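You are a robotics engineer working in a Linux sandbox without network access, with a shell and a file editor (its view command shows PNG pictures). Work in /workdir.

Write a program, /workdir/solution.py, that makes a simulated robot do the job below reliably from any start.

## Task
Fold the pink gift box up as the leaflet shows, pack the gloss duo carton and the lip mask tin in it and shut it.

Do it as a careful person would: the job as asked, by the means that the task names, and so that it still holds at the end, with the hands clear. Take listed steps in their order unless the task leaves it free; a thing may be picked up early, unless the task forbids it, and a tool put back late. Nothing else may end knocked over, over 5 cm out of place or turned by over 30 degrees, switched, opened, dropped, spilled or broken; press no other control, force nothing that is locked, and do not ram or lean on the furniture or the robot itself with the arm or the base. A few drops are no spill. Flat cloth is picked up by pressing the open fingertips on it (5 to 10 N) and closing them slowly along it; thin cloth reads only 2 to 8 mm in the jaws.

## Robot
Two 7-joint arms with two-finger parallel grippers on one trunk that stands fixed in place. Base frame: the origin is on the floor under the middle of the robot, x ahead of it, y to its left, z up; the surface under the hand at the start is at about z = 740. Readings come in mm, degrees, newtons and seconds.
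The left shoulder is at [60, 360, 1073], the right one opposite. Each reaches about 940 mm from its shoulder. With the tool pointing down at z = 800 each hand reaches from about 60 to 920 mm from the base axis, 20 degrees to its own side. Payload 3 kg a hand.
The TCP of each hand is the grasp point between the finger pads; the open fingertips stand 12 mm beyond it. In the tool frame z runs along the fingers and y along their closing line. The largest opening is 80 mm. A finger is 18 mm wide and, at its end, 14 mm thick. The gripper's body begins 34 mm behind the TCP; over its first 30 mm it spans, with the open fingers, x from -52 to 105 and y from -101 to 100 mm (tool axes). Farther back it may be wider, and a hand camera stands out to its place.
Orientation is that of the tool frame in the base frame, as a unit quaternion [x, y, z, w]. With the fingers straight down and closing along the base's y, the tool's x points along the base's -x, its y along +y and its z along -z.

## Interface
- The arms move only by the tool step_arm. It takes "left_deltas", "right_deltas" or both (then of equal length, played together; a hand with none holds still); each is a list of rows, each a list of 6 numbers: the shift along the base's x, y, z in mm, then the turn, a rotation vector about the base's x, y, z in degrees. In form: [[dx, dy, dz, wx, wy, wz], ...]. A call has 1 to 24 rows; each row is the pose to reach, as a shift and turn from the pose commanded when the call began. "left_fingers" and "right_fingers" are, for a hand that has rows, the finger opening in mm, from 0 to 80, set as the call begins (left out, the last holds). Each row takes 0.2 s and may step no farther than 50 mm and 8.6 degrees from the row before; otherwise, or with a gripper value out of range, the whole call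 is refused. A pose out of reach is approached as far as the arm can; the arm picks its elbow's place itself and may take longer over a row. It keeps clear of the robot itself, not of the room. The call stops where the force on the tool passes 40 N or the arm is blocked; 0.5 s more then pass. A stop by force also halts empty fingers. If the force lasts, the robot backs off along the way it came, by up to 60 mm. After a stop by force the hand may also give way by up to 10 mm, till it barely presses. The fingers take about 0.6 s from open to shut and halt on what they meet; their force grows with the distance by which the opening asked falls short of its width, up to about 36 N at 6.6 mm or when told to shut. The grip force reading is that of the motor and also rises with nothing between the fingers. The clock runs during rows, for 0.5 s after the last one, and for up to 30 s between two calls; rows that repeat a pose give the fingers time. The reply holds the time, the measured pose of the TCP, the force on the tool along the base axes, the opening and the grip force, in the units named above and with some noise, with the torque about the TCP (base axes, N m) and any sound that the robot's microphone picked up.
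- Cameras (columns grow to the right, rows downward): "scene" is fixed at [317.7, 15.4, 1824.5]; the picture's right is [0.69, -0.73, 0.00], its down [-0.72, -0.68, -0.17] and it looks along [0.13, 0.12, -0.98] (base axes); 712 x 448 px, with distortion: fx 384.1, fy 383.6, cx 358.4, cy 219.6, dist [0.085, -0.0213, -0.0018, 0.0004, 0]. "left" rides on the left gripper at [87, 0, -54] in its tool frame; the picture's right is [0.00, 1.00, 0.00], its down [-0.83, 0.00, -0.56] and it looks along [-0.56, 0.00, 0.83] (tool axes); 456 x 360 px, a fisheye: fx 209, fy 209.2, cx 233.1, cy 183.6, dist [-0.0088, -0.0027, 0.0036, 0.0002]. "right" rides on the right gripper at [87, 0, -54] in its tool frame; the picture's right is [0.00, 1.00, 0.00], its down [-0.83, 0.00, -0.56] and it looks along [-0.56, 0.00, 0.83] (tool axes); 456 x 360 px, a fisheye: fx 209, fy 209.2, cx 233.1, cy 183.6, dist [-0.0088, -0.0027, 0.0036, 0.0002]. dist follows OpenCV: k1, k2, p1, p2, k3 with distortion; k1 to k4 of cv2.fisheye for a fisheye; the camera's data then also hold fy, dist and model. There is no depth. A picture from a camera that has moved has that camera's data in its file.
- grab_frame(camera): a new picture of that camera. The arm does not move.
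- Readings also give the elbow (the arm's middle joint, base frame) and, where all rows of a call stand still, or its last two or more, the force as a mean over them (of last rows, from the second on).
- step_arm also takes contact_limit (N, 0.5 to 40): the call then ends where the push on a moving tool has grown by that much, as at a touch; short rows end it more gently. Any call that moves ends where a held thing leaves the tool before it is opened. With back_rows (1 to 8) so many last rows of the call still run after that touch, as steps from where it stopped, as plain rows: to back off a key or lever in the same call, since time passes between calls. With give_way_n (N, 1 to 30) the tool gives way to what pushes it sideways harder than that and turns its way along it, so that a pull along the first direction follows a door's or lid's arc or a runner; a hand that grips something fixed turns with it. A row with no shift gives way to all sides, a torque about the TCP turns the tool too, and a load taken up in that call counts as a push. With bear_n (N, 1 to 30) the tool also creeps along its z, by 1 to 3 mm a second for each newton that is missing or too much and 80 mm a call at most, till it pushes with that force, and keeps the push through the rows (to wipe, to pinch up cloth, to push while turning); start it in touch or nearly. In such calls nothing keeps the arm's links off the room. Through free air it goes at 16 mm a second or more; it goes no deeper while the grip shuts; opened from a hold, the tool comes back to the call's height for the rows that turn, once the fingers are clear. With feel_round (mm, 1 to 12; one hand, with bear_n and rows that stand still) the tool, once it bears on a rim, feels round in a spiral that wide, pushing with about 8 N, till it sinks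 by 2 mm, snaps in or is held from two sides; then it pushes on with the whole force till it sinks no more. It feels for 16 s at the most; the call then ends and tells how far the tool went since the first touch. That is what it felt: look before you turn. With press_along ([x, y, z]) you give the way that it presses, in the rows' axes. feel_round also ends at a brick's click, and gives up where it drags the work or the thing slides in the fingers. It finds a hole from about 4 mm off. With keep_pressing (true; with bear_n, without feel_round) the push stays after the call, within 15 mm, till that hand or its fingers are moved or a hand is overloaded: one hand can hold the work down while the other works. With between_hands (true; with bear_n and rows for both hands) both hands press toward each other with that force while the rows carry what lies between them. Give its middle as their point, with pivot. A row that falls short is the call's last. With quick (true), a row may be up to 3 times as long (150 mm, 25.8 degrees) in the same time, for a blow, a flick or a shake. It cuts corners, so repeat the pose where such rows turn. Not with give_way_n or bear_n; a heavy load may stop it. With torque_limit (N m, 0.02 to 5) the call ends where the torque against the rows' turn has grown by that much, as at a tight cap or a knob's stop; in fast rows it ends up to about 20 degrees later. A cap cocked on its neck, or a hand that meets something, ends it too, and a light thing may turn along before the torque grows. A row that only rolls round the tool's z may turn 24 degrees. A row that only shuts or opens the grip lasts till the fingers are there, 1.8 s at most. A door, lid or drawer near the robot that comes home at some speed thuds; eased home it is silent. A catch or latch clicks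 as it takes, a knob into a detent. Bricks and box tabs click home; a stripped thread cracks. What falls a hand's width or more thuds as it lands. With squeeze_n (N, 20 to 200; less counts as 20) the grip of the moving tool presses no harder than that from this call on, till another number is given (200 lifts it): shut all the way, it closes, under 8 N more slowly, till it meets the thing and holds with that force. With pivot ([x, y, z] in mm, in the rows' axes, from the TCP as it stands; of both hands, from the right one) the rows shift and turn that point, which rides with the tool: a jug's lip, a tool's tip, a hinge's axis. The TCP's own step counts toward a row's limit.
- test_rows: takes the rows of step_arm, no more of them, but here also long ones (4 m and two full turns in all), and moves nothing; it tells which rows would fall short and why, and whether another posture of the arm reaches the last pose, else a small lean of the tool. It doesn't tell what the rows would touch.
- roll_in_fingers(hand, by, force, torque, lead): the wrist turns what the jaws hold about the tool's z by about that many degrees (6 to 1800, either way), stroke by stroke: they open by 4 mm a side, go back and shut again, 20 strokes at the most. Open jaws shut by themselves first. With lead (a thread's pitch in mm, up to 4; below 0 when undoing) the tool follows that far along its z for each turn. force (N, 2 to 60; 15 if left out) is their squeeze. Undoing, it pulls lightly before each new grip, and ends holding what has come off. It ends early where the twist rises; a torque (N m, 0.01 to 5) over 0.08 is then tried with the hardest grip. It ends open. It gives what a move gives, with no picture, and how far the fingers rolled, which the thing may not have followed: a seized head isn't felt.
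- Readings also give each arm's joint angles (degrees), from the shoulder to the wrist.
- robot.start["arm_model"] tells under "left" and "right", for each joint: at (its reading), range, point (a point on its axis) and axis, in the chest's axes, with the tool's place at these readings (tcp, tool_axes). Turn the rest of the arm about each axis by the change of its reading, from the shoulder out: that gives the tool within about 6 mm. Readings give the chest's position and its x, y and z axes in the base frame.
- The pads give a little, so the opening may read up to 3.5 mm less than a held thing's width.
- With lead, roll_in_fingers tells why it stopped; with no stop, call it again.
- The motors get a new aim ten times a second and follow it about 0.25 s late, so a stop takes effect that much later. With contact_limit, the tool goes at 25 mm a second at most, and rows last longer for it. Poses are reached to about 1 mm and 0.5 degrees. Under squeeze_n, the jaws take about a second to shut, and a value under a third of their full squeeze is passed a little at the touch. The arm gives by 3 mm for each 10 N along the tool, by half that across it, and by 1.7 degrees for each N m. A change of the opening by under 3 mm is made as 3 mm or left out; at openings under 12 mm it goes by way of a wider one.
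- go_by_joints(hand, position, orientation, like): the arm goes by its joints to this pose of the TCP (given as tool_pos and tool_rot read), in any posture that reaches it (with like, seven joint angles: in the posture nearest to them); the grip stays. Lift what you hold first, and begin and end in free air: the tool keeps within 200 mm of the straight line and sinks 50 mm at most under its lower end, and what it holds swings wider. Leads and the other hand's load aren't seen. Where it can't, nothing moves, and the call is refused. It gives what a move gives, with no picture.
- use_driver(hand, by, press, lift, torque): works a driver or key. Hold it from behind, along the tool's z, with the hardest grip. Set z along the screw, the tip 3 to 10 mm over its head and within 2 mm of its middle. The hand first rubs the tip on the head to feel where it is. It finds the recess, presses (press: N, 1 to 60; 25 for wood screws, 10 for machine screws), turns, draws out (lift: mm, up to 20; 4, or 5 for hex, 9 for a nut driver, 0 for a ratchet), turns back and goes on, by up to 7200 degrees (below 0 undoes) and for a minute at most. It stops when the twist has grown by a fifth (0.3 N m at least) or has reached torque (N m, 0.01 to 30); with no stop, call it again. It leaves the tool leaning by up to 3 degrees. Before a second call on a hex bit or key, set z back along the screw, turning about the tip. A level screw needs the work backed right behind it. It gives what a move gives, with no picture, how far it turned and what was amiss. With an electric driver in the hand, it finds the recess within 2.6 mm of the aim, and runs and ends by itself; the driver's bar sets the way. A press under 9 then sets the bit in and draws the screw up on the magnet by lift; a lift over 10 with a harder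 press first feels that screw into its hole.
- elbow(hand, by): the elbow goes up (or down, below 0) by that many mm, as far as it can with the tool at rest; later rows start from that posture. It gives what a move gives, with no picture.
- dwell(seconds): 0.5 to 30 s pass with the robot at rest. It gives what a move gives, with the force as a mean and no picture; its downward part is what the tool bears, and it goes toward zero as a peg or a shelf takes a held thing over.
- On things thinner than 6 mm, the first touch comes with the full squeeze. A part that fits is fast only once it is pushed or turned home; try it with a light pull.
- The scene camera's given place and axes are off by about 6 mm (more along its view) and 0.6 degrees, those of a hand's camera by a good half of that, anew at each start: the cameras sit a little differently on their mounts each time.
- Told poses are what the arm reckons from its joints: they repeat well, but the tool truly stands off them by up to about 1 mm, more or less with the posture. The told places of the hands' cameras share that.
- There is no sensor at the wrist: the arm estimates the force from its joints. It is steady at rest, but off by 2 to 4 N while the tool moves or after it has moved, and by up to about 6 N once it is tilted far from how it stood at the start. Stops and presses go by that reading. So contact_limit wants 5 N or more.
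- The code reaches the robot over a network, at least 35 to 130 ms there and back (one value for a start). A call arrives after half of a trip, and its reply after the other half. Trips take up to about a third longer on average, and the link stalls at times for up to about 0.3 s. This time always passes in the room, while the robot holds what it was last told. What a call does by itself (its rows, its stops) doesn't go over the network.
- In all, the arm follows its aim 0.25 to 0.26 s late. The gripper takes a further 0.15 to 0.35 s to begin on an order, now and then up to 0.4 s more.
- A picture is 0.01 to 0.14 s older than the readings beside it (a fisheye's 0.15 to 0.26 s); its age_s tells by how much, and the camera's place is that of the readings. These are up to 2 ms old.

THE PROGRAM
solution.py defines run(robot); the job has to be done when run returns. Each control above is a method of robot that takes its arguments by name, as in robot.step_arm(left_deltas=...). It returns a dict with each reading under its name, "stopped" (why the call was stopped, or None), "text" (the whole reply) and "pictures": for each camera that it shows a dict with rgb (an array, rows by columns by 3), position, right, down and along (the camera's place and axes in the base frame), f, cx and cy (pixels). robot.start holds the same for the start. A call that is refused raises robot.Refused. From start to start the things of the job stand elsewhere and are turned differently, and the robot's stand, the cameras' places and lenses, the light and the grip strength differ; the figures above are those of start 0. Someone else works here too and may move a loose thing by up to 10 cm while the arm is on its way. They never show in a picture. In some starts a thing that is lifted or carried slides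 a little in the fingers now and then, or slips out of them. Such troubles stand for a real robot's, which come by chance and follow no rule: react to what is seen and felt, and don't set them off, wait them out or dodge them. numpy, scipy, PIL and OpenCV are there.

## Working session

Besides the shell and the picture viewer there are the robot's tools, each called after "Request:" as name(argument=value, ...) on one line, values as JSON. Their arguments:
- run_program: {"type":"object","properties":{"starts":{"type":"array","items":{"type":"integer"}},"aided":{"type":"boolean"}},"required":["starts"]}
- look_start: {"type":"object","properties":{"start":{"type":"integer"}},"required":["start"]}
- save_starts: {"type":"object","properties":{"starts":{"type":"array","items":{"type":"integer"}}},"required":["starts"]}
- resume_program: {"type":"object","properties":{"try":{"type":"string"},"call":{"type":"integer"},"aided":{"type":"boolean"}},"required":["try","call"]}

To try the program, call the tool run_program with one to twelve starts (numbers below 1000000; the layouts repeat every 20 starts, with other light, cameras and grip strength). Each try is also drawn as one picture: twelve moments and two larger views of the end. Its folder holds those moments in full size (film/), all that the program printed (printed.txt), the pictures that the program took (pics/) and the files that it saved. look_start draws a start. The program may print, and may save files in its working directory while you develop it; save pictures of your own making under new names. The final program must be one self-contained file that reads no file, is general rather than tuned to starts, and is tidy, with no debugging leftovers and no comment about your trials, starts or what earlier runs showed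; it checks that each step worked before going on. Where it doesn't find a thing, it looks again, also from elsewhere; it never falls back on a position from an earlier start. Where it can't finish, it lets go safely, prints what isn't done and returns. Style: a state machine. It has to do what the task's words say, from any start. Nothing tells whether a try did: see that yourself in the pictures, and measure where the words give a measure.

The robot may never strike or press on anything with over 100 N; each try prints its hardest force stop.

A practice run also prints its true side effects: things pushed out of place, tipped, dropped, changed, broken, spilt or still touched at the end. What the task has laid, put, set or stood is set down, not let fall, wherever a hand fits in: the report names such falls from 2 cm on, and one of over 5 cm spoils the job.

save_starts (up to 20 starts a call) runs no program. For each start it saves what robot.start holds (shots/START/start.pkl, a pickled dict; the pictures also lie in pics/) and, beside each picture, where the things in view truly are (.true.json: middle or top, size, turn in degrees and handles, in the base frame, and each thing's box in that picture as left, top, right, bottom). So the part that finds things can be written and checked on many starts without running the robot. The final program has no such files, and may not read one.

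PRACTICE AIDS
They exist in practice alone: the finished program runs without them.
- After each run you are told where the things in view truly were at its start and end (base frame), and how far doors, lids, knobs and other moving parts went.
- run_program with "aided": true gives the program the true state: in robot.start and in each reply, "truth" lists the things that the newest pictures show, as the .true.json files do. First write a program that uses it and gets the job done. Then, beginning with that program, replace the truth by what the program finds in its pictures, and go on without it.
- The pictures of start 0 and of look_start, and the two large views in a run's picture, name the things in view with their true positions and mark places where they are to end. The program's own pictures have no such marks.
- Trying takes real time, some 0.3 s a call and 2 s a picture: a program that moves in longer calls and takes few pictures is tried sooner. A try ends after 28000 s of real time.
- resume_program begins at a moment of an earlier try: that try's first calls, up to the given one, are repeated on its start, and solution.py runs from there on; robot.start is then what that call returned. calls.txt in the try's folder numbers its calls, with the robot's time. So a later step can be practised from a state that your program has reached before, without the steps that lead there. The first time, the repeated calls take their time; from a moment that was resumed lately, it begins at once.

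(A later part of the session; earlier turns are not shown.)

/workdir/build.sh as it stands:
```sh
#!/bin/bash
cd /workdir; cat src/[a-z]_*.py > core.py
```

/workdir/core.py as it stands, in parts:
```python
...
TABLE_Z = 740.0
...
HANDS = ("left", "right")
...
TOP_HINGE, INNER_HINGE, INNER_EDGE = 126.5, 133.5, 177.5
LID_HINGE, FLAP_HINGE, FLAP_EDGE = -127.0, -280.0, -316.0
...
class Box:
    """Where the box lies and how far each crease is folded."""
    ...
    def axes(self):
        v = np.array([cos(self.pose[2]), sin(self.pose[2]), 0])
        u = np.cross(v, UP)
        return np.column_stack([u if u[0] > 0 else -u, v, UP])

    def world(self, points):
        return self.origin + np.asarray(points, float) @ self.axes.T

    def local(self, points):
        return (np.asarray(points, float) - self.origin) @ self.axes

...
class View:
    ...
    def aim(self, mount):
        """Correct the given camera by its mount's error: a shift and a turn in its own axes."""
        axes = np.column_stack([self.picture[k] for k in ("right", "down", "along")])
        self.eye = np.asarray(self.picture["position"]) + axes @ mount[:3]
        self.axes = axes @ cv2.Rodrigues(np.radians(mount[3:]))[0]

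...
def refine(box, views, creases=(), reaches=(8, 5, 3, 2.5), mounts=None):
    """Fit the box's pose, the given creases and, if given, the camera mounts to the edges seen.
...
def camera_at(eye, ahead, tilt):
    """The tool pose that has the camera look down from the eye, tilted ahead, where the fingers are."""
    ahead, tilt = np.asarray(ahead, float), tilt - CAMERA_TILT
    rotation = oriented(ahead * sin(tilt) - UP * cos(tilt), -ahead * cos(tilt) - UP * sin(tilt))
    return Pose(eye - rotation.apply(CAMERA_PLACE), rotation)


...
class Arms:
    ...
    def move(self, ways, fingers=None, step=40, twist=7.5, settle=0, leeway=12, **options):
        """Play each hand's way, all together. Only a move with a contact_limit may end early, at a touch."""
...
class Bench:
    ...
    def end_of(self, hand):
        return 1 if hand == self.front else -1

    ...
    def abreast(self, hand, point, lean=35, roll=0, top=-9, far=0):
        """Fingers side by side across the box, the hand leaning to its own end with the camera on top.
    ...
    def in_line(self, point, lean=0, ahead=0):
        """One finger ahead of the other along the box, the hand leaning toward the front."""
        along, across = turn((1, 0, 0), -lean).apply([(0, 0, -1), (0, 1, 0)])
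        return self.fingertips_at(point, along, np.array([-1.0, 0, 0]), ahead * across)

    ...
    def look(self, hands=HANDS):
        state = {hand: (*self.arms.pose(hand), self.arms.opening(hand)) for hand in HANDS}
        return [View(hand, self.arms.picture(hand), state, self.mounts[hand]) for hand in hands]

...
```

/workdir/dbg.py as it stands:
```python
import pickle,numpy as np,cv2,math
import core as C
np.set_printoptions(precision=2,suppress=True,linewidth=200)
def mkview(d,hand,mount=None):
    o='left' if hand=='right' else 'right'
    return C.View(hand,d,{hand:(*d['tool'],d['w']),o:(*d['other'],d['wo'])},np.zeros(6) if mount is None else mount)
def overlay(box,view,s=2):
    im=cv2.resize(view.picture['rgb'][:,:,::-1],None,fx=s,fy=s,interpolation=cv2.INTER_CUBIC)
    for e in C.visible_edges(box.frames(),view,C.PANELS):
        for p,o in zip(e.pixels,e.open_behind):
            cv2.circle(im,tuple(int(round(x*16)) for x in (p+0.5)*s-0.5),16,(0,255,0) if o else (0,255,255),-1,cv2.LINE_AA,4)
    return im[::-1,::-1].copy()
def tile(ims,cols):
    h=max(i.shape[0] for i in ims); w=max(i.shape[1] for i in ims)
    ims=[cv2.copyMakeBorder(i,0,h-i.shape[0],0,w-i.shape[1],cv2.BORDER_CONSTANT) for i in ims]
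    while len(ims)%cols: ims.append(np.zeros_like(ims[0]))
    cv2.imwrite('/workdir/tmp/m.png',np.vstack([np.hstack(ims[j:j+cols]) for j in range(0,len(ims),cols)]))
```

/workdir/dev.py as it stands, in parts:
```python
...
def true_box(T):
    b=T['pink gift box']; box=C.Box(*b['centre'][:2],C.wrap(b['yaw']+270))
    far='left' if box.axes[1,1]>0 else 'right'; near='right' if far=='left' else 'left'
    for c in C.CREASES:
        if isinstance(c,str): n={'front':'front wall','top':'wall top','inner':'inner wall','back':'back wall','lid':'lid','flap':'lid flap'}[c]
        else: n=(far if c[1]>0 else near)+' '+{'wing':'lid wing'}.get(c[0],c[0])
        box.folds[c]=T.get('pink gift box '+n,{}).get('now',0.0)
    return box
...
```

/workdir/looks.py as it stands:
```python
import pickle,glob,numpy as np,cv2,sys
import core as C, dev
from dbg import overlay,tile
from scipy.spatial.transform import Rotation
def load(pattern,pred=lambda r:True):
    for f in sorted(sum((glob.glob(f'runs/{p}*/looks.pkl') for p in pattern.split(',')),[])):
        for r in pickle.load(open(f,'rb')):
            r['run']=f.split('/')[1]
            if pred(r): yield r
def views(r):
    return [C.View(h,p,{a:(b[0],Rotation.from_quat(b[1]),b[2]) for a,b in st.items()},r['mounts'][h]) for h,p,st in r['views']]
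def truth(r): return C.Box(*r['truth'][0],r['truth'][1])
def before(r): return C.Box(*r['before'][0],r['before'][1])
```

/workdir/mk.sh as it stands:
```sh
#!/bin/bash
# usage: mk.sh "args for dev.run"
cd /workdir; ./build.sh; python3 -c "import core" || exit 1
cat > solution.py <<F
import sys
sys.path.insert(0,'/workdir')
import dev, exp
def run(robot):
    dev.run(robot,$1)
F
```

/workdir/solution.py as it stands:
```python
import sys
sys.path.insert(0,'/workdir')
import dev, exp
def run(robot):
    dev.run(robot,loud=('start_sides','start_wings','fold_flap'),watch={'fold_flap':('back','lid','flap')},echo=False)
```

View /workdir/tmp/m.png

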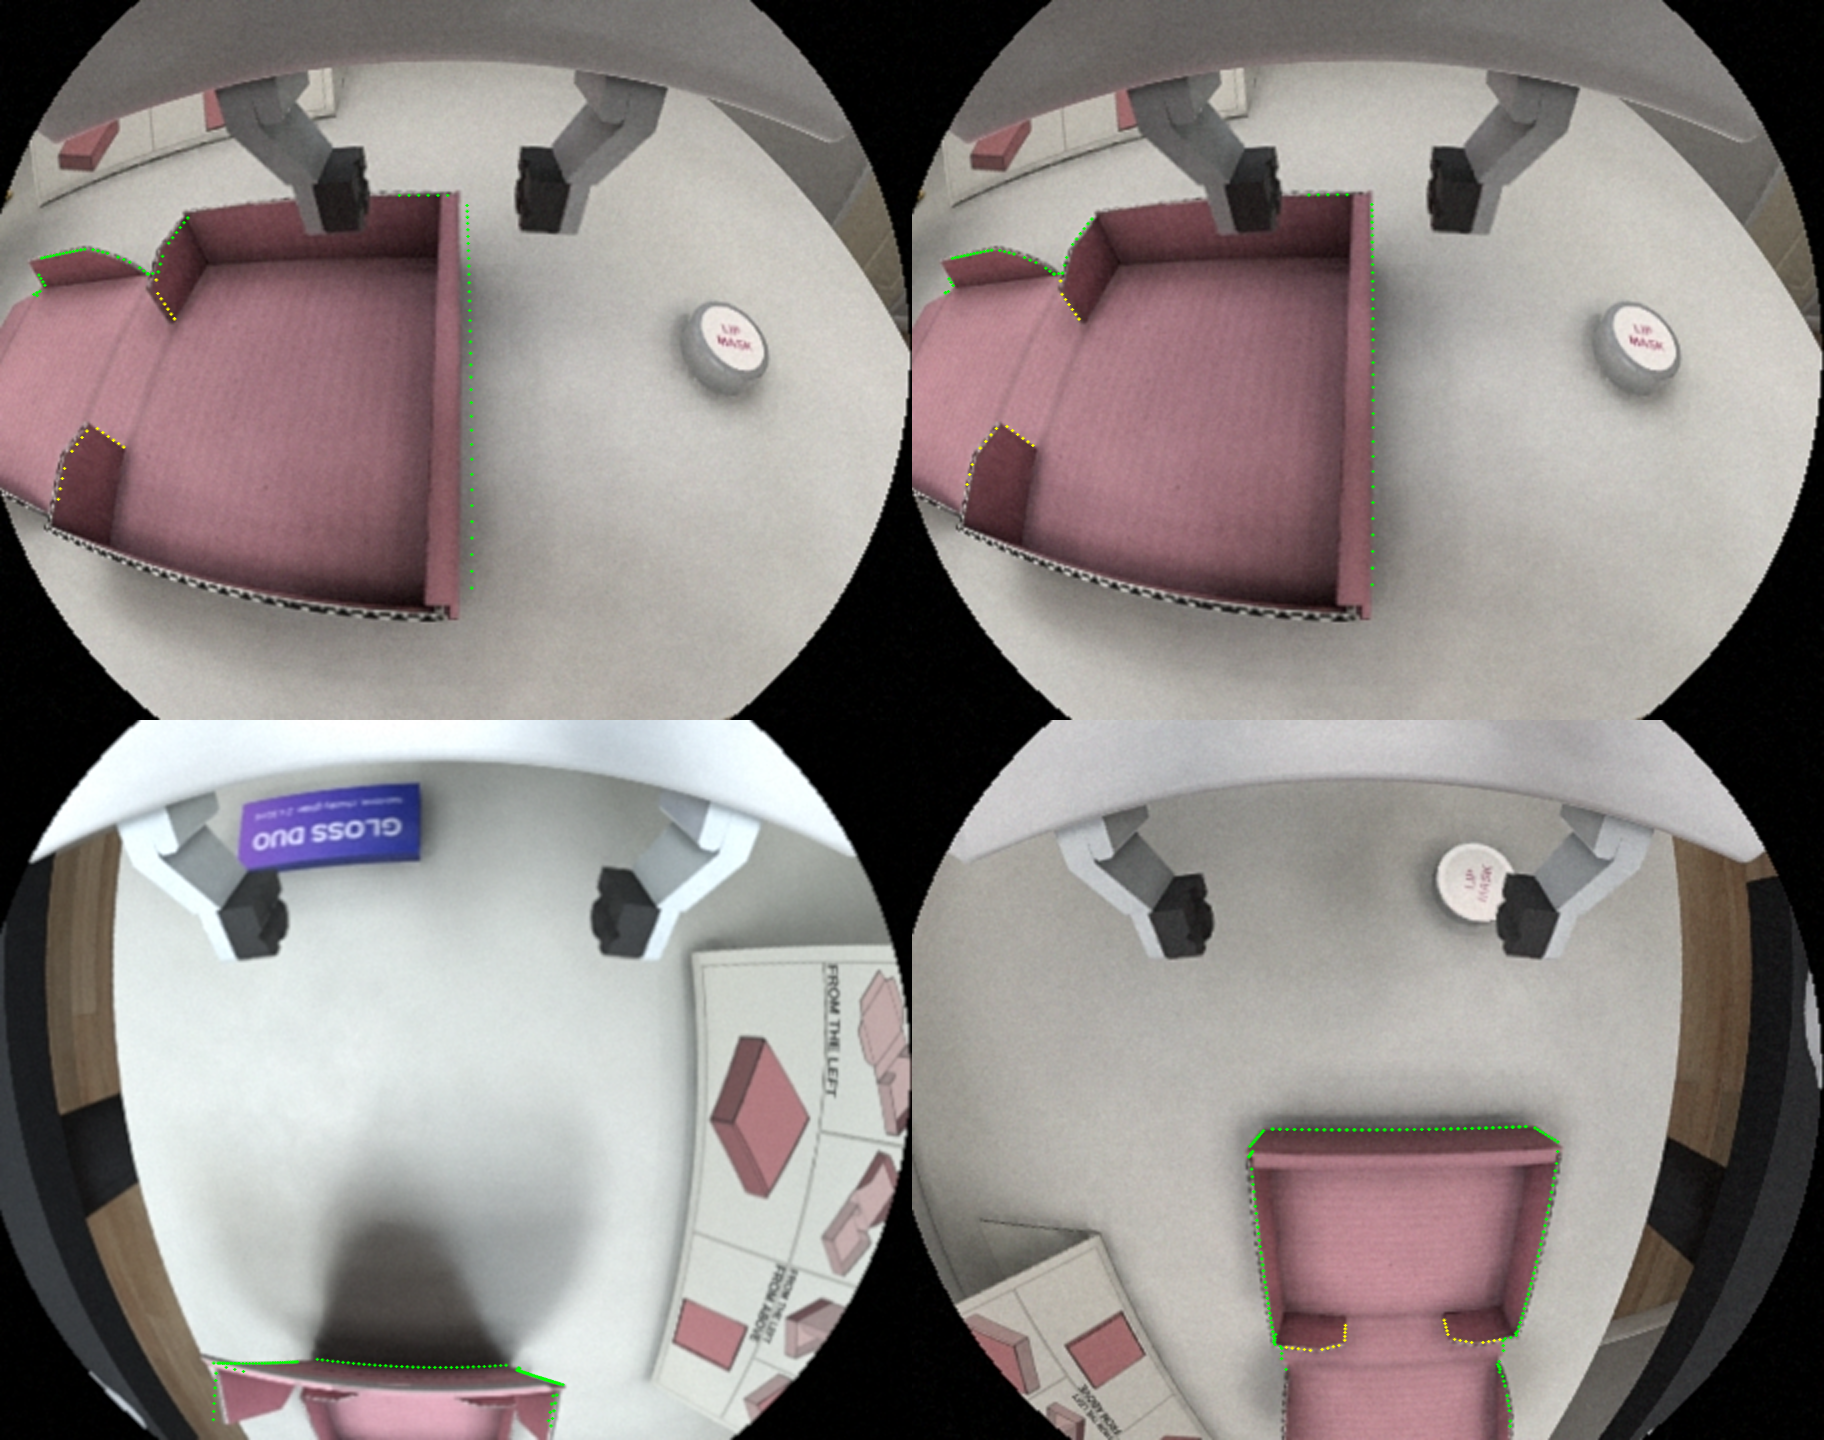

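```bash
cd /workdir && cat > exp.py <<'E'
import dev, numpy as np
from core import *
class X(dev.Dev):
    def clear_goods(self):
        b=self.box
        def pair(f,w=80):
            self.arms.move({h:[f(h,self.end_of(h))] for h in HANDS},dict.fromkeys(HANDS,w),settle=2,leeway=150); self.look()
        x,y,_=b.world((0,(INNER_EDGE+FLAP_EDGE)/2,0)); s=lambda h:1 if h=='left' else -1
        pair(lambda h,e: camera_at((x+30,y+s(h)*230,TABLE_Z+165),(0,s(h),0),0))
        pair(lambda h,e: camera_at((x-70,y+s(h)*200,TABLE_Z+150),(1,0,0),20))
        pair(lambda h,e: self.in_line((0,100 if e>0 else -250,100)),40)
        pair(lambda h,e: self.abreast(h,(0,114 if e>0 else -122,78),42),60)
        pair(lambda h,e: self.abreast(h,(0,114 if e>0 else -122,10),42),60)
        pair(lambda h,e: camera_at(b.world((30,170 if e>0 else -240,260)),e*b.axes[:,1],-11))
        self.log[-1]['truth']=(dev.true_box(self.arms.robot.truth).pose,None)
        raise SystemExit
E
./mk.sh "cls=exp.X,echo=False"
```

```text
(no output)
```

Request:
run_program(starts=[3,15,14,6,0,8], aided=true)

```text
start 3: the program ran to its end; ended at 29 s after 27 calls; force stops 0; side effects: none; picture: runs/068_start3/film.png
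truly, at the start (base frame, mm): pink gift box middle [526.0, -78.0, 741.0], turned -18.0 degrees; gloss duo carton middle [588.0, 311.0, 749.0], turned 159.0 degrees; pink gift box inside top [527.0, -77.0, 743.0], turned -18.0 degrees; lip mask tin middle [579.0, -392.0, 749.0], turned -109.0 degrees; pink gift box inner wall middle [479.0, -226.0, 741.0], turned to 0.0 degrees (shut 90.0, open 0.0); pink gift box wall top middle [487.0, -202.0, 741.0], turned to -0.0 degrees (shut 90.0, open 0.0); pink gift box front wall middle [494.0, -178.0, 741.0], turned to -0.0 degrees (shut 90.0, open 0.0); pink gift box lid flap middle [617.0, 205.0, 741.0], turned to 0.0 degrees (shut 90.0, open 0.0); pink gift box lid middle [588.0, 115.0, 741.0], turned to 0.0 degrees (shut 90.0, open 0.0); pink gift box right lid wing middle [688.0, 86.0, 741.0], turned to 0.0 degrees (shut 90.0, open 0.0); pink gift box right front ear middle [602.0, -215.0, 741.0], turned to -0.0 degrees (shut 90.0, open 0.0); pink gift box left front ear middle [385.0, -145.0, 741.0], turned to -0.0 degrees (shut 90.0, open 0.0); gift box leaflet middle [894.0, 74.0, 873.0], turned -83.0 degrees; pink gift box left lid wing middle [490.0, 150.0, 741.0], turned to 0.0 degrees (shut 90.0, open 0.0); pink gift box back wall middle [558.0, 21.0, 741.0], turned to -0.0 degrees (shut 90.0, open 0.0); pink gift box right side middle [635.0, -113.0, 741.0], turned to 0.0 degrees (shut 90.0, open 0.0)
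truly, at the end (base frame, mm): pink gift box middle [526.0, -78.0, 741.0], turned -18.0 degrees; gloss duo carton middle [588.0, 311.0, 749.0], turned 159.0 degrees; pink gift box inside top [527.0, -77.0, 743.0], turned -18.0 degrees; lip mask tin middle [579.0, -392.0, 749.0], turned -109.0 degrees; pink gift box inner wall middle [479.0, -226.0, 741.0], turned to 0.0 degrees (shut 90.0, open 0.0); pink gift box lid flap middle [617.0, 205.0, 741.0], turned to 0.0 degrees (shut 90.0, open 0.0); pink gift box wall top middle [487.0, -202.0, 741.0], turned to -0.0 degrees (shut 90.0, open 0.0); pink gift box lid middle [588.0, 115.0, 741.0], turned to 0.0 degrees (shut 90.0, open 0.0); pink gift box front wall middle [494.0, -178.0, 741.0], turned to -0.0 degrees (shut 90.0, open 0.0); pink gift box right lid wing middle [688.0, 86.0, 741.0], turned to 0.0 degrees (shut 90.0, open 0.0); pink gift box right front ear middle [602.0, -215.0, 741.0], turned to -0.0 degrees (shut 90.0, open 0.0); pink gift box left lid wing middle [490.0, 150.0, 741.0], turned to 0.0 degrees (shut 90.0, open 0.0); pink gift box back wall middle [558.0, 21.0, 741.0], turned to -0.0 degrees (shut 90.0, open 0.0); pink gift box left front ear middle [385.0, -145.0, 741.0], turned to -0.0 degrees (shut 90.0, open 0.0); pink gift box right back ear middle [666.0, -14.0, 741.0], turned to 0.0 degrees (shut 90.0, open 0.0); pink gift box right side middle [635.0, -113.0, 741.0], turned to 0.0 degrees (shut 90.0, open 0.0)
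truly, parts that move: pink gift box inner wall turns from 90 (shut) to 0 (open) degrees: 0 at the start, 0 to 0 on the way, 0 at the end; pink gift box wall top turns from 90 (shut) to 0 (open) degrees: -0 at the start, -0 to -0 on the way, -0 at the end; pink gift box front wall turns from 90 (shut) to 0 (open) degrees: -0 at the start, -0 to -0 on the way, -0 at the end; pink gift box lid flap turns from 90 (shut) to 0 (open) degrees: 0 at the start, 0 to 0 on the way, 0 at the end; pink gift box lid turns from 90 (shut) to 0 (open) degrees: 0 at the start, 0 to 0 on the way, 0 at the end; pink gift box right lid wing turns from 90 (shut) to 0 (open) degrees: 0 at the start, 0 to 0 on the way, 0 at the end; pink gift box right front ear turns from 90 (shut) to 0 (open) degrees: -0 at the start, -0 to -0 on the way, -0 at the end; pink gift box left front ear turns from 90 (shut) to 0 (open) degrees: -0 at the start, -0 to -0 on the way, -0 at the end

start 15: the program ran to its end; ended at 30 s after 27 calls; force stops 0; side effects: none; picture: runs/068_start15/film.png
truly, at the start (base frame, mm): pink gift box middle [426.0, 130.0, 741.0], turned -170.0 degrees; gloss duo carton middle [495.0, 460.0, 749.0], turned 48.0 degrees; pink gift box inside top [426.0, 129.0, 743.0], turned -170.0 degrees; lip mask tin middle [441.0, -269.0, 749.0], turned -71.0 degrees; pink gift box left lid wing middle [563.0, -55.0, 741.0], turned to 0.0 degrees (shut 90.0, open 0.0); pink gift box lid flap middle [476.0, -163.0, 741.0], turned to 0.0 degrees (shut 90.0, open 0.0); pink gift box lid middle [460.0, -70.0, 741.0], turned to 0.0 degrees (shut 90.0, open 0.0); pink gift box left back ear middle [555.0, 48.0, 741.0], turned to 0.0 degrees (shut 90.0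, open 0.0); pink gift box left front ear middle [520.0, 255.0, 741.0], turned to -0.0 degrees (shut 90.0, open 0.0); pink gift box back wall middle [443.0, 28.0, 741.0], turned to -0.0 degrees (shut 90.0, open 0.0); gift box leaflet middle [746.0, 128.0, 873.0], turned -81.0 degrees; pink gift box inner wall middle [399.0, 284.0, 741.0], turned to 0.0 degrees (shut 90.0, open 0.0); pink gift box wall top middle [403.0, 259.0, 741.0], turned to -0.0 degrees (shut 90.0, open 0.0); pink gift box right lid wing middle [358.0, -90.0, 741.0], turned to 0.0 degrees (shut 90.0, open 0.0); pink gift box front wall middle [408.0, 233.0, 741.0], turned to -0.0 degrees (shut 90.0, open 0.0); pink gift box left side middle [538.0, 150.0, 741.0], turned to 0.0 degrees (shut 90.0, open 0.0)
truly, at the end (base frame, mm): pink gift box middle [426.0, 130.0, 741.0], turned -170.0 degrees; gloss duo carton middle [495.0, 460.0, 749.0], turned 48.0 degrees; pink gift box inside top [426.0, 129.0, 743.0], turned -170.0 degrees; lip mask tin middle [441.0, -269.0, 749.0], turned -71.0 degrees; pink gift box lid flap middle [476.0, -163.0, 741.0], turned to 0.0 degrees (shut 90.0, open 0.0); pink gift box inner wall middle [399.0, 284.0, 741.0], turned to 0.0 degrees (shut 90.0, open 0.0); pink gift box lid middle [460.0, -70.0, 741.0], turned to 0.0 degrees (shut 90.0, open 0.0); pink gift box wall top middle [403.0, 259.0, 741.0], turned to -0.0 degrees (shut 90.0, open 0.0); pink gift box left lid wing middle [563.0, -55.0, 741.0], turned to 0.0 degrees (shut 90.0, open 0.0); pink gift box front wall middle [408.0, 233.0, 741.0], turned to -0.0 degrees (shut 90.0, open 0.0); pink gift box left front ear middle [520.0, 255.0, 741.0], turned to -0.0 degrees (shut 90.0, open 0.0); pink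 gift box right lid wing middle [358.0, -90.0, 741.0], turned to 0.0 degrees (shut 90.0, open 0.0); pink gift box back wall middle [443.0, 28.0, 741.0], turned to -0.0 degrees (shut 90.0, open 0.0); pink gift box right front ear middle [295.0, 216.0, 741.0], turned to -0.0 degrees (shut 90.0, open 0.0); pink gift box left back ear middle [555.0, 48.0, 741.0], turned to 0.0 degrees (shut 90.0, open 0.0); pink gift box left side middle [538.0, 150.0, 741.0], turned to 0.0 degrees (shut 90.0, open 0.0)
truly, parts that move: pink gift box left lid wing turns from 90 (shut) to 0 (open) degrees: 0 at the start, 0 to 0 on the way, 0 at the end; pink gift box lid flap turns from 90 (shut) to 0 (open) degrees: 0 at the start, 0 to 0 on the way, 0 at the end; pink gift box lid turns from 90 (shut) to 0 (open) degrees: 0 at the start, 0 to 0 on the way, 0 at the end; pink gift box left back ear turns from 90 (shut) to 0 (open) degrees: 0 at the start, 0 to 0 on the way, 0 at the end; pink gift box left front ear turns from 90 (shut) to 0 (open) degrees: -0 at the start, -0 to -0 on the way, -0 at the end; pink gift box back wall turns from 90 (shut) to 0 (open) degrees: -0 at the start, -0 to -0 on the way, -0 at the end; pink gift box inner wall turns from 90 (shut) to 0 (open) degrees: 0 at the start, 0 to 0 on the way, 0 at the end; pink gift box wall top turns from 90 (shut) to 0 (open) degrees: -0 at the start, -0 to -0 on the way, -0 at the end

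start 14: the program ran to its end; ended at 30 s after 27 calls; force stops 0; side effects: none; picture: runs/068_start14/film.png
truly, at the start (base frame, mm): pink gift box middle [618.0, 93.0, 741.0], turned -150.0 degrees; gloss duo carton middle [650.0, 458.0, 749.0], turned -35.0 degrees; pink gift box inside top [619.0, 91.0, 743.0], turned -150.0 degrees; lip mask tin middle [584.0, -234.0, 749.0], turned -124.0 degrees; pink gift box right lid wing middle [633.0, -138.0, 741.0], turned to 0.0 degrees (shut 90.0, open 0.0); pink gift box inner wall middle [540.0, 227.0, 741.0], turned to 0.0 degrees (shut 90.0, open 0.0); pink gift box right back ear middle [572.0, -54.0, 741.0], turned to 0.0 degrees (shut 90.0, open 0.0); pink gift box wall top middle [552.0, 205.0, 741.0], turned to -0.0 degrees (shut 90.0, open 0.0); pink gift box lid middle [721.0, -82.0, 741.0], turned to 0.0 degrees (shut 90.0, open 0.0); pink gift box front wall middle [566.0, 183.0, 741.0], turned to -0.0 degrees (shut 90.0, open 0.0); pink gift box lid flap middle [769.0, -164.0, 741.0], turned to 0.0 degrees (shut 90.0, open 0.0); pink gift box right front ear middle [466.0, 127.0, 741.0], turned to -0.0 degrees (shut 90.0, open 0.0); pink gift box back wall middle [671.0, 3.0, 741.0], turned to -0.0 degrees (shut 90.0, open 0.0); pink gift box left front ear middle [663.0, 243.0, 741.0], turned to -0.0 degrees (shut 90.0, open 0.0); pink gift box right side middle [520.0, 35.0, 741.0], turned to 0.0 degrees (shut 90.0, open 0.0); pink gift box left lid wing middle [812.0, -32.0, 741.0], turned to 0.0 degrees (shut 90.0, open 0.0)
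truly, at the end (base frame, mm): pink gift box middle [618.0, 93.0, 741.0], turned -150.0 degrees; gloss duo carton middle [650.0, 458.0, 749.0], turned -35.0 degrees; pink gift box inside top [619.0, 91.0, 743.0], turned -150.0 degrees; lip mask tin middle [584.0, -234.0, 749.0], turned -124.0 degrees; pink gift box lid flap middle [769.0, -164.0, 741.0], turned to 0.0 degrees (shut 90.0, open 0.0); pink gift box inner wall middle [540.0, 227.0, 741.0], turned to 0.0 degrees (shut 90.0, open 0.0); pink gift box lid middle [721.0, -82.0, 741.0], turned to 0.0 degrees (shut 90.0, open 0.0); pink gift box wall top middle [552.0, 205.0, 741.0], turned to -0.0 degrees (shut 90.0, open 0.0); pink gift box front wall middle [566.0, 183.0, 741.0], turned to -0.0 degrees (shut 90.0, open 0.0); pink gift box left lid wing middle [812.0, -32.0, 741.0], turned to 0.0 degrees (shut 90.0, open 0.0); pink gift box left front ear middle [663.0, 243.0, 741.0], turned to -0.0 degrees (shut 90.0, open 0.0); pink gift box right lid wing middle [633.0, -138.0, 741.0], turned to 0.0 degrees (shut 90.0, open 0.0); pink gift box back wall middle [671.0, 3.0, 741.0], turned to -0.0 degrees (shut 90.0, open 0.0); pink gift box right front ear middle [466.0, 127.0, 741.0], turned to -0.0 degrees (shut 90.0, open 0.0); pink gift box left back ear middle [769.0, 61.0, 741.0], turned to 0.0 degrees (shut 90.0, open 0.0); pink gift box left side middle [717.0, 151.0, 741.0], turned to 0.0 degrees (shut 90.0, open 0.0)
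truly, parts that move: pink gift box right lid wing turns from 90 (shut) to 0 (open) degrees: 0 at the start, 0 to 0 on the way, 0 at the end; pink gift box inner wall turns from 90 (shut) to 0 (open) degrees: 0 at the start, 0 to 0 on the way, 0 at the end; pink gift box right back ear turns from 90 (shut) to 0 (open) degrees: 0 at the start, 0 to 0 on the way, 0 at the end; pink gift box wall top turns from 90 (shut) to 0 (open) degrees: -0 at the start, -0 to -0 on the way, -0 at the end; pink gift box lid turns from 90 (shut) to 0 (open) degrees: 0 at the start, 0 to 0 on the way, 0 at the end; pink gift box front wall turns from 90 (shut) to 0 (open) degrees: -0 at the start, -0 to -0 on the way, -0 at the end; pink gift box lid flap turns from 90 (shut) to 0 (open) degrees: 0 at the start, 0 to 0 on the way, 0 at the end; pink gift box right front ear turns from 90 (shut) to 0 (open) degrees: -0 at the start, -0 to -0 on the way, -0 at the end

start 6: the program ran to its end; ended at 30 s after 27 calls; force stops 0; side effects: none; picture: runs/068_start6/film.png
truly, at the start (base frame, mm): pink gift box middle [612.0, -71.0, 741.0], turned 28.0 degrees; gloss duo carton middle [612.0, 358.0, 749.0], turned 161.0 degrees; pink gift box inside top [611.0, -69.0, 743.0], turned 28.0 degrees; lip mask tin middle [535.0, -373.0, 749.0], turned -109.0 degrees; pink gift box lid flap middle [471.0, 191.0, 741.0], turned to 0.0 degrees (shut 90.0, open 0.0); pink gift box lid middle [516.0, 108.0, 741.0], turned to 0.0 degrees (shut 90.0, open 0.0); pink gift box right lid wing middle [606.0, 160.0, 741.0], turned to 0.0 degrees (shut 90.0, open 0.0); pink gift box left lid wing middle [423.0, 61.0, 741.0], turned to 0.0 degrees (shut 90.0, open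 0.0); pink gift box back wall middle [563.0, 21.0, 741.0], turned to -0.0 degrees (shut 90.0, open 0.0); pink gift box left front ear middle [563.0, -219.0, 741.0], turned to -0.0 degrees (shut 90.0, open 0.0); pink gift box right back ear middle [663.0, 75.0, 741.0], turned to 0.0 degrees (shut 90.0, open 0.0); pink gift box left back ear middle [463.0, -33.0, 741.0], turned to 0.0 degrees (shut 90.0, open 0.0); pink gift box inner wall middle [686.0, -208.0, 741.0], turned to 0.0 degrees (shut 90.0, open 0.0); pink gift box wall top middle [674.0, -185.0, 741.0], turned to -0.0 degrees (shut 90.0, open 0.0); pink gift box front wall middle [662.0, -162.0, 741.0], turned to -0.0 degrees (shut 90.0, open 0.0); pink gift box left side middle [512.0, -125.0, 741.0], turned to 0.0 degrees (shut 90.0, open 0.0)
truly, at the end (base frame, mm): pink gift box middle [612.0, -71.0, 741.0], turned 28.0 degrees; gloss duo carton middle [612.0, 358.0, 749.0], turned 161.0 degrees; pink gift box inside top [611.0, -69.0, 743.0], turned 28.0 degrees; lip mask tin middle [535.0, -373.0, 749.0], turned -109.0 degrees; pink gift box lid flap middle [471.0, 191.0, 741.0], turned to 0.0 degrees (shut 90.0, open 0.0); pink gift box inner wall middle [686.0, -208.0, 741.0], turned to 0.0 degrees (shut 90.0, open 0.0); pink gift box lid middle [516.0, 108.0, 741.0], turned to 0.0 degrees (shut 90.0, open 0.0); pink gift box wall top middle [674.0, -185.0, 741.0], turned to -0.0 degrees (shut 90.0, open 0.0); pink gift box front wall middle [662.0, -162.0, 741.0], turned to -0.0 degrees (shut 90.0, open 0.0); pink gift box right lid wing middle [606.0, 160.0, 741.0], turned to 0.0 degrees (shut 90.0, open 0.0); pink gift box right front ear middle [763.0, -111.0, 741.0], turned to -0.0 degrees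 (shut 90.0, open 0.0); pink gift box left lid wing middle [423.0, 61.0, 741.0], turned to 0.0 degrees (shut 90.0, open 0.0); pink gift box back wall middle [563.0, 21.0, 741.0], turned to -0.0 degrees (shut 90.0, open 0.0); pink gift box left front ear middle [563.0, -219.0, 741.0], turned to -0.0 degrees (shut 90.0, open 0.0); pink gift box right back ear middle [663.0, 75.0, 741.0], turned to 0.0 degrees (shut 90.0, open 0.0); pink gift box right side middle [713.0, -16.0, 741.0], turned to 0.0 degrees (shut 90.0, open 0.0)
truly, parts that move: pink gift box lid flap turns from 90 (shut) to 0 (open) degrees: 0 at the start, 0 to 0 on the way, 0 at the end; pink gift box lid turns from 90 (shut) to 0 (open) degrees: 0 at the start, 0 to 0 on the way, 0 at the end; pink gift box right lid wing turns from 90 (shut) to 0 (open) degrees: 0 at the start, 0 to 0 on the way, 0 at the end; pink gift box left lid wing turns from 90 (shut) to 0 (open) degrees: 0 at the start, 0 to 0 on the way, 0 at the end; pink gift box back wall turns from 90 (shut) to 0 (open) degrees: -0 at the start, -0 to -0 on the way, -0 at the end; pink gift box left front ear turns from 90 (shut) to 0 (open) degrees: -0 at the start, -0 to -0 on the way, -0 at the end; pink gift box right back ear turns from 90 (shut) to 0 (open) degrees: 0 at the start, 0 to 0 on the way, 0 at the end; pink gift box left back ear turns from 90 (shut) to 0 (open) degrees: 0 at the start, 0 to 0 on the way, 0 at the end

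start 0: the program ran to its end; ended at 29 s after 27 calls; force stops 0; side effects: none; picture: runs/068_start0/film.png
truly, at the start (base frame, mm): pink gift box middle [541.0, 72.0, 741.0], turned 180.0 degrees; gloss duo carton middle [520.0, 392.0, 749.0], turned 59.0 degrees; pink gift box inside top [541.0, 70.0, 743.0], turned 180.0 degrees; lip mask tin middle [532.0, -317.0, 749.0], turned -88.0 degrees; pink gift box left lid wing middle [645.0, -135.0, 741.0], turned to 0.0 degrees (shut 90.0, open 0.0); pink gift box lid flap middle [541.0, -226.0, 741.0], turned to 0.0 degrees (shut 90.0, open 0.0); pink gift box lid middle [541.0, -132.0, 741.0], turned to 0.0 degrees (shut 90.0, open 0.0); pink gift box left back ear middle [655.0, -32.0, 741.0], turned to 0.0 degrees (shut 90.0, open 0.0); pink gift box back wall middle [541.0, -33.0, 741.0], turned to -0.0 degrees (shut 90.0, open 0.0); pink gift box inner wall middle [541.0, 227.0, 741.0], turned to 0.0 degrees (shut 90.0, open 0.0); pink gift box wall top middle [541.0, 202.0, 741.0], turned to -0.0 degrees (shut 90.0, open 0.0); pink gift box right lid wing middle [437.0, -134.0, 741.0], turned to 0.0 degrees (shut 90.0, open 0.0); pink gift box front wall middle [541.0, 176.0, 741.0], turned to -0.0 degrees (shut 90.0, open 0.0); pink gift box left front ear middle [655.0, 178.0, 741.0], turned to -0.0 degrees (shut 90.0, open 0.0); pink gift box left side middle [655.0, 72.0, 741.0], turned to 0.0 degrees (shut 90.0, open 0.0); pink gift box right back ear middle [427.0, -32.0, 741.0], turned to 0.0 degrees (shut 90.0, open 0.0)
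truly, at the end (base frame, mm): pink gift box middle [541.0, 72.0, 741.0], turned 180.0 degrees; gloss duo carton middle [520.0, 392.0, 749.0], turned 59.0 degrees; pink gift box inside top [541.0, 70.0, 743.0], turned 180.0 degrees; lip mask tin middle [532.0, -317.0, 749.0], turned -88.0 degrees; pink gift box lid flap middle [541.0, -226.0, 741.0], turned to 0.0 degrees (shut 90.0, open 0.0); pink gift box inner wall middle [541.0, 227.0, 741.0], turned to 0.0 degrees (shut 90.0, open 0.0); pink gift box lid middle [541.0, -132.0, 741.0], turned to 0.0 degrees (shut 90.0, open 0.0); pink gift box wall top middle [541.0, 202.0, 741.0], turned to -0.0 degrees (shut 90.0, open 0.0); pink gift box front wall middle [541.0, 176.0, 741.0], turned to -0.0 degrees (shut 90.0, open 0.0); pink gift box left lid wing middle [645.0, -135.0, 741.0], turned to 0.0 degrees (shut 90.0, open 0.0); pink gift box left front ear middle [655.0, 178.0, 741.0], turned to -0.0 degrees (shut 90.0, open 0.0); pink gift box right lid wing middle [437.0, -134.0, 741.0], turned to 0.0 degrees (shut 90.0, open 0.0); pink gift box back wall middle [541.0, -33.0, 741.0], turned to -0.0 degrees (shut 90.0, open 0.0); pink gift box right front ear middle [427.0, 179.0, 741.0], turned to -0.0 degrees (shut 90.0, open 0.0); pink gift box left back ear middle [655.0, -32.0, 741.0], turned to 0.0 degrees (shut 90.0, open 0.0); pink gift box left side middle [655.0, 72.0, 741.0], turned to 0.0 degrees (shut 90.0, open 0.0)
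truly, parts that move: pink gift box left lid wing turns from 90 (shut) to 0 (open) degrees: 0 at the start, 0 to 0 on the way, 0 at the end; pink gift box lid flap turns from 90 (shut) to 0 (open) degrees: 0 at the start, 0 to 0 on the way, 0 at the end; pink gift box lid turns from 90 (shut) to 0 (open) degrees: 0 at the start, 0 to 0 on the way, 0 at the end; pink gift box left back ear turns from 90 (shut) to 0 (open) degrees: 0 at the start, 0 to 0 on the way, 0 at the end; pink gift box back wall turns from 90 (shut) to 0 (open) degrees: -0 at the start, -0 to -0 on the way, -0 at the end; pink gift box inner wall turns from 90 (shut) to 0 (open) degrees: 0 at the start, 0 to 0 on the way, 0 at the end; pink gift box wall top turns from 90 (shut) to 0 (open) degrees: -0 at the start, -0 to -0 on the way, -0 at the end; pink gift box right lid wing turns from 90 (shut) to 0 (open) degrees: 0 at the start, 0 to 0 on the way, 0 at the end

start 8: the program ran to its end; ended at 32 s after 27 calls; force stops 0; side effects: none; picture: runs/068_start8/film.png
truly, at the start (base frame, mm): pink gift box middle [497.0, -68.0, 741.0], turned 146.0 degrees; gloss duo carton middle [466.0, 305.0, 749.0], turned -9.0 degrees; pink gift box inside top [496.0, -70.0, 743.0], turned 146.0 degrees; lip mask tin middle [434.0, -423.0, 749.0], turned -82.0 degrees; pink gift box inner wall middle [584.0, 60.0, 741.0], turned to 0.0 degrees (shut 90.0, open 0.0); pink gift box wall top middle [570.0, 39.0, 741.0], turned to -0.0 degrees (shut 90.0, open 0.0); pink gift box left back ear middle [533.0, -218.0, 741.0], turned to 0.0 degrees (shut 90.0, open 0.0); pink gift box front wall middle [555.0, 18.0, 741.0], turned to -0.0 degrees (shut 90.0, open 0.0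); gift box leaflet middle [826.0, -31.0, 873.0], turned -74.0 degrees; pink gift box left lid wing middle [467.0, -297.0, 741.0], turned to 0.0 degrees (shut 90.0, open 0.0); pink gift box right front ear middle [462.0, 84.0, 741.0], turned to -0.0 degrees (shut 90.0, open 0.0); pink gift box left side middle [591.0, -132.0, 741.0], turned to 0.0 degrees (shut 90.0, open 0.0); pink gift box left front ear middle [651.0, -44.0, 741.0], turned to -0.0 degrees (shut 90.0, open 0.0); pink gift box back wall middle [438.0, -155.0, 741.0], turned to -0.0 degrees (shut 90.0, open 0.0); pink gift box lid middle [382.0, -237.0, 741.0], turned to 0.0 degrees (shut 90.0, open 0.0); pink gift box right side middle [402.0, -4.0, 741.0], turned to 0.0 degrees (shut 90.0, open 0.0)
truly, at the end (base frame, mm): pink gift box middle [497.0, -68.0, 741.0], turned 146.0 degrees; gloss duo carton middle [466.0, 305.0, 749.0], turned -9.0 degrees; pink gift box inside top [496.0, -70.0, 743.0], turned 146.0 degrees; lip mask tin middle [434.0, -423.0, 749.0], turned -82.0 degrees; pink gift box lid flap middle [329.0, -315.0, 741.0], turned to 0.0 degrees (shut 90.0, open 0.0); pink gift box inner wall middle [584.0, 60.0, 741.0], turned to 0.0 degrees (shut 90.0, open 0.0); pink gift box lid middle [382.0, -237.0, 741.0], turned to 0.0 degrees (shut 90.0, open 0.0); pink gift box wall top middle [570.0, 39.0, 741.0], turned to -0.0 degrees (shut 90.0, open 0.0); pink gift box left lid wing middle [467.0, -297.0, 741.0], turned to 0.0 degrees (shut 90.0, open 0.0); pink gift box front wall middle [555.0, 18.0, 741.0], turned to -0.0 degrees (shut 90.0, open 0.0); pink gift box left front ear middle [651.0, -44.0, 741.0], turned to -0.0 degrees (shut 90.0, open 0.0); pink gift box right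 lid wing middle [295.0, -180.0, 741.0], turned to 0.0 degrees (shut 90.0, open 0.0); pink gift box back wall middle [438.0, -155.0, 741.0], turned to -0.0 degrees (shut 90.0, open 0.0); pink gift box right front ear middle [462.0, 84.0, 741.0], turned to -0.0 degrees (shut 90.0, open 0.0); gift box leaflet middle [826.0, -31.0, 873.0], turned -74.0 degrees; pink gift box left back ear middle [533.0, -218.0, 741.0], turned to 0.0 degrees (shut 90.0, open 0.0)
truly, parts that move: pink gift box inner wall turns from 90 (shut) to 0 (open) degrees: 0 at the start, 0 to 0 on the way, 0 at the end; pink gift box wall top turns from 90 (shut) to 0 (open) degrees: -0 at the start, -0 to -0 on the way, -0 at the end; pink gift box left back ear turns from 90 (shut) to 0 (open) degrees: 0 at the start, 0 to 0 on the way, 0 at the end; pink gift box front wall turns from 90 (shut) to 0 (open) degrees: -0 at the start, -0 to -0 on the way, -0 at the end; pink gift box left lid wing turns from 90 (shut) to 0 (open) degrees: 0 at the start, 0 to 0 on the way, 0 at the end; pink gift box right front ear turns from 90 (shut) to 0 (open) degrees: -0 at the start, -0 to -0 on the way, -0 at the end; pink gift box left side turns from 90 (shut) to 0 (open) degrees: 0 at the start, 0 to 0 on the way, 0 at the end; pink gift box left front ear turns from 90 (shut) to 0 (open) degrees: -0 at the start, -0 to -0 on the way, -0 at the end
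```

```bash
cd /workdir && cat > t_mount.py <<'E'
from looks import *
import re
res={}
for f in sorted(glob.glob('runs/068*')):
    R=list(load(f.split('/')[1]+'/..//'+f.split('/')[1])) if 0 else pickle.load(open(f+'/looks.pkl','rb'))
    for r in R: r['mounts']={h:np.zeros(6) for h in C.HANDS}
    V=[views(r) for r in R]; tp=R[-1]['truth'][0]
    b0=C.Box(*tp); m0={h:np.zeros(6) for h in C.HANDS}; C.refine(b0,sum(V,[]),reaches=(10,6,3,2.5,2.5),mounts=m0)
    print(f,'all: pose-truth',b0.pose-tp,m0['left'],m0['right'])
    for name,sub in (('012',(0,1,2)),('0123',(0,1,2,3)),('0124',(0,1,2,4)),('034',(0,3,4)),('01234',(0,1,2,3,4))):
        b=C.Box(*tp); m={h:np.zeros(6) for h in C.HANDS}
        C.refine(b,sum((V[i] for i in sub),[]),reaches=(10,6,3,2.5,2.5),mounts=m)
        E=[]
        for i in (5,6,7,8):
            for v in V[i]:
                v.aim(m[v.hand]); c=C.Box(*b0.pose); C.refine(c,[v]); C.refine(c,[v])
                pt=(0,100 if (v.hand=='left')==(b0.axes[1,1]>0) else -200,0)
                E.append(b0.local(c.world(pt))[:2]-pt[:2])
        E=np.array(E); res.setdefault(name,[]).append(E)
        print('  ',name,'pose',b.pose-tp,'dm',m['left'][:3]-m0['left'][:3],m['right'][:3]-m0['right'][:3],'max',abs(E).max(0))
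for k,v in res.items(): v=np.array(v); print(k,'rms',np.sqrt((v**2).mean((0,1))),'by look',np.sqrt((v**2).mean((0,2))))
E
python3 t_mount.py
```

```text
runs/068_start0 all: pose-truth [-1.19 -1.3   0.  ] [ 2.03 -1.97 -2.26 -0.02  0.24 -0.43] [-2.5   3.43 -0.19 -0.05  0.26 -0.01]
   012 pose [-1.23 -1.31 -0.01] dm [-0.18 -0.25 -0.07] [ 0.37 -0.75 -0.62] max [0.38 0.47]
   0123 pose [-1.04 -1.24 -0.02] dm [-0.53  0.18  0.04] [ 0.12 -0.1   0.18] max [0.77 0.72]
   0124 pose [-1.33 -1.37 -0.01] dm [ 0.18 -0.57 -0.18] [-0.19 -1.14 -0.07] max [0.62 0.71]
   034 pose [-1.16 -1.38 -0.01] dm [ 0.18  0.03 -0.07] [-0.1  -0.53  0.17] max [0.86 0.58]
   01234 pose [-1.17 -1.33  0.  ] dm [ 0.03 -0.09 -0.07] [-0.11 -0.25  0.14] max [0.69 0.43]
runs/068_start14 all: pose-truth [ 0.3  -0.83  0.42] [-0.58 -0.97  0.65  0.04 -0.06 -0.13] [-0.99 -1.25 -1.87 -0.16  0.29 -0.08]
   012 pose [ 0.25 -0.76  0.37] dm [ 0.5   0.89 -0.32] [-0.25  0.67  0.03] max [0.73 1.04]
   0123 pose [ 0.09 -0.91  0.4 ] dm [ 0.28  0.01 -0.39] [-0.36  0.02  0.34] max [0.61 0.71]
   0124 pose [ 0.39 -0.76  0.38] dm [-0.17  0.12 -0.42] [0.05 0.37 0.03] max [0.92 0.94]
   034 pose [ 0.39 -1.05  0.38] dm [ 0.06 -0.36  0.35] [-0.07 -0.29  0.9 ] max [0.76 0.98]
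   01234 pose [ 0.26 -0.9   0.39] dm [-0.22 -0.38 -0.41] [-0.07 -0.08  0.37] max [0.84 0.68]
runs/068_start15 all: pose-truth [-0.16  0.89 -0.21] [ 3.42  2.    2.16  0.19 -0.14  0.31] [  3.04   2.38 -12.95   0.11  -0.13  -0.23]
   012 pose [-0.2   1.02 -0.22] dm [ 0.03 -0.04 -0.43] [0.33 0.01 0.11] max [0.76 0.39]
   0123 pose [-0.27  0.82 -0.16] dm [-0.17 -0.17 -0.38] [-0.04 -0.11  0.28] max [0.73 0.29]
   0124 pose [-0.2   0.99 -0.22] dm [ 0.2   0.01 -0.25] [ 0.28 -0.1   0.17] max [0.82 0.46]
   034 pose [-0.33  0.54 -0.16] dm [-0.12 -0.44 -0.07] [-0.16 -0.21  0.34] max [0.6  0.54]
   01234 pose [-0.28  0.77 -0.16] dm [-0.07 -0.16 -0.26] [-0.06 -0.08  0.32] max [0.76 0.33]
runs/068_start3 all: pose-truth [0.19 1.03 0.41] [-0.92  2.5   3.9  -0.37  0.08 -0.11] [-0.28 -0.81 -1.92 -0.23  0.11 -0.43]
   012 pose [0.53 1.07 0.58] dm [ 0.88 -0.01 -0.25] [ 1.85  0.47 -0.12] max [2.22 1.96]
   0123 pose [0.71 0.81 0.61] dm [0.71 0.23 0.26] [1.47 0.71 0.14] max [1.94 1.77]
   0124 pose [0.16 1.98 0.54] dm [ 1.72 -1.26 -0.17] [ 0.4  -0.42 -0.15] max [2.99 1.38]
   034 pose [0.84 0.26 0.53] dm [-0.01 -1.01  0.46] [1.12 1.67 0.47] max [1.45 1.46]
   01234 pose [0.75 0.75 0.57] dm [ 0.4  -0.31  0.15] [1.32 0.88 0.2 ] max [1.62 1.69]
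runs/068_start6 all: pose-truth [0.06 1.04 0.44] [ 0.45  1.73  0.43 -0.05 -0.29 -0.15] [ 2.06  0.19 -4.67 -0.3   0.32 -0.01]
   012 pose [-0.11  1.08  0.45] dm [ 0.59 -0.21 -0.18] [ 0.64 -0.19 -0.53] max [0.7  0.94]
   0123 pose [-0.21  0.87  0.43] dm [ 0.68 -0.49 -0.18] [-0.41 -0.06 -0.27] max [0.65 1.08]
   0124 pose [0.03 1.1  0.43] dm [-0.37 -0.83 -0.11] [ 0.93 -0.63 -0.72] max [0.91 0.81]
   034 pose [0.28 0.49 0.37] dm [-0.74 -1.36 -0.21] [-0.23 -0.45 -0.31] max [1.18 1.39]
   01234 pose [0.07 0.94 0.41] dm [-0.26 -0.75 -0.07] [ 0.08 -0.28 -0.43] max [0.67 1.03]
runs/068_start8 all: pose-truth [-1.27 -0.1  -0.18] [ 1.34 -1.74  8.95 -0.25 -0.04 -0.08] [-2.04  0.97 -1.54 -0.13  0.09 -0.06]
   012 pose [-1.37 -0.01 -0.14] dm [ 0.27 -0.01 -0.61] [-0.26  0.26  0.2 ] max [0.91 0.61]
   0123 pose [-1.35 -0.08 -0.14] dm [-0.02  0.09 -0.58] [-0.36 -0.02  0.26] max [0.76 0.65]
   0124 pose [-1.19  0.04 -0.14] dm [-0.   -0.38 -0.62] [ 0.14 -0.26  0.18] max [0.74 0.5 ]
   034 pose [-0.77 -0.23 -0.2 ] dm [-0.84 -0.4  -0.8 ] [-0.02 -0.48  0.2 ] max [0.52 0.79]
   01234 pose [-1.15 -0.09 -0.15] dm [-0.2  -0.21 -0.61] [-0.06 -0.29  0.27] max [0.6  0.58]
012 rms [0.69 0.49] by look [0.44 0.72 0.69 0.64 0.73 0.63 0.45 0.34]
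0123 rms [0.64 0.45] by look [0.45 0.75 0.59 0.63 0.63 0.5  0.36 0.35]
0124 rms [0.74 0.5 ] by look [0.42 0.52 0.86 0.59 0.9  0.52 0.6  0.5 ]
034 rms [0.53 0.51] by look [0.52 0.75 0.52 0.59 0.39 0.38 0.51 0.35]
01234 rms [0.57 0.4 ] by look [0.34 0.71 0.48 0.61 0.51 0.51 0.32 0.31]
```

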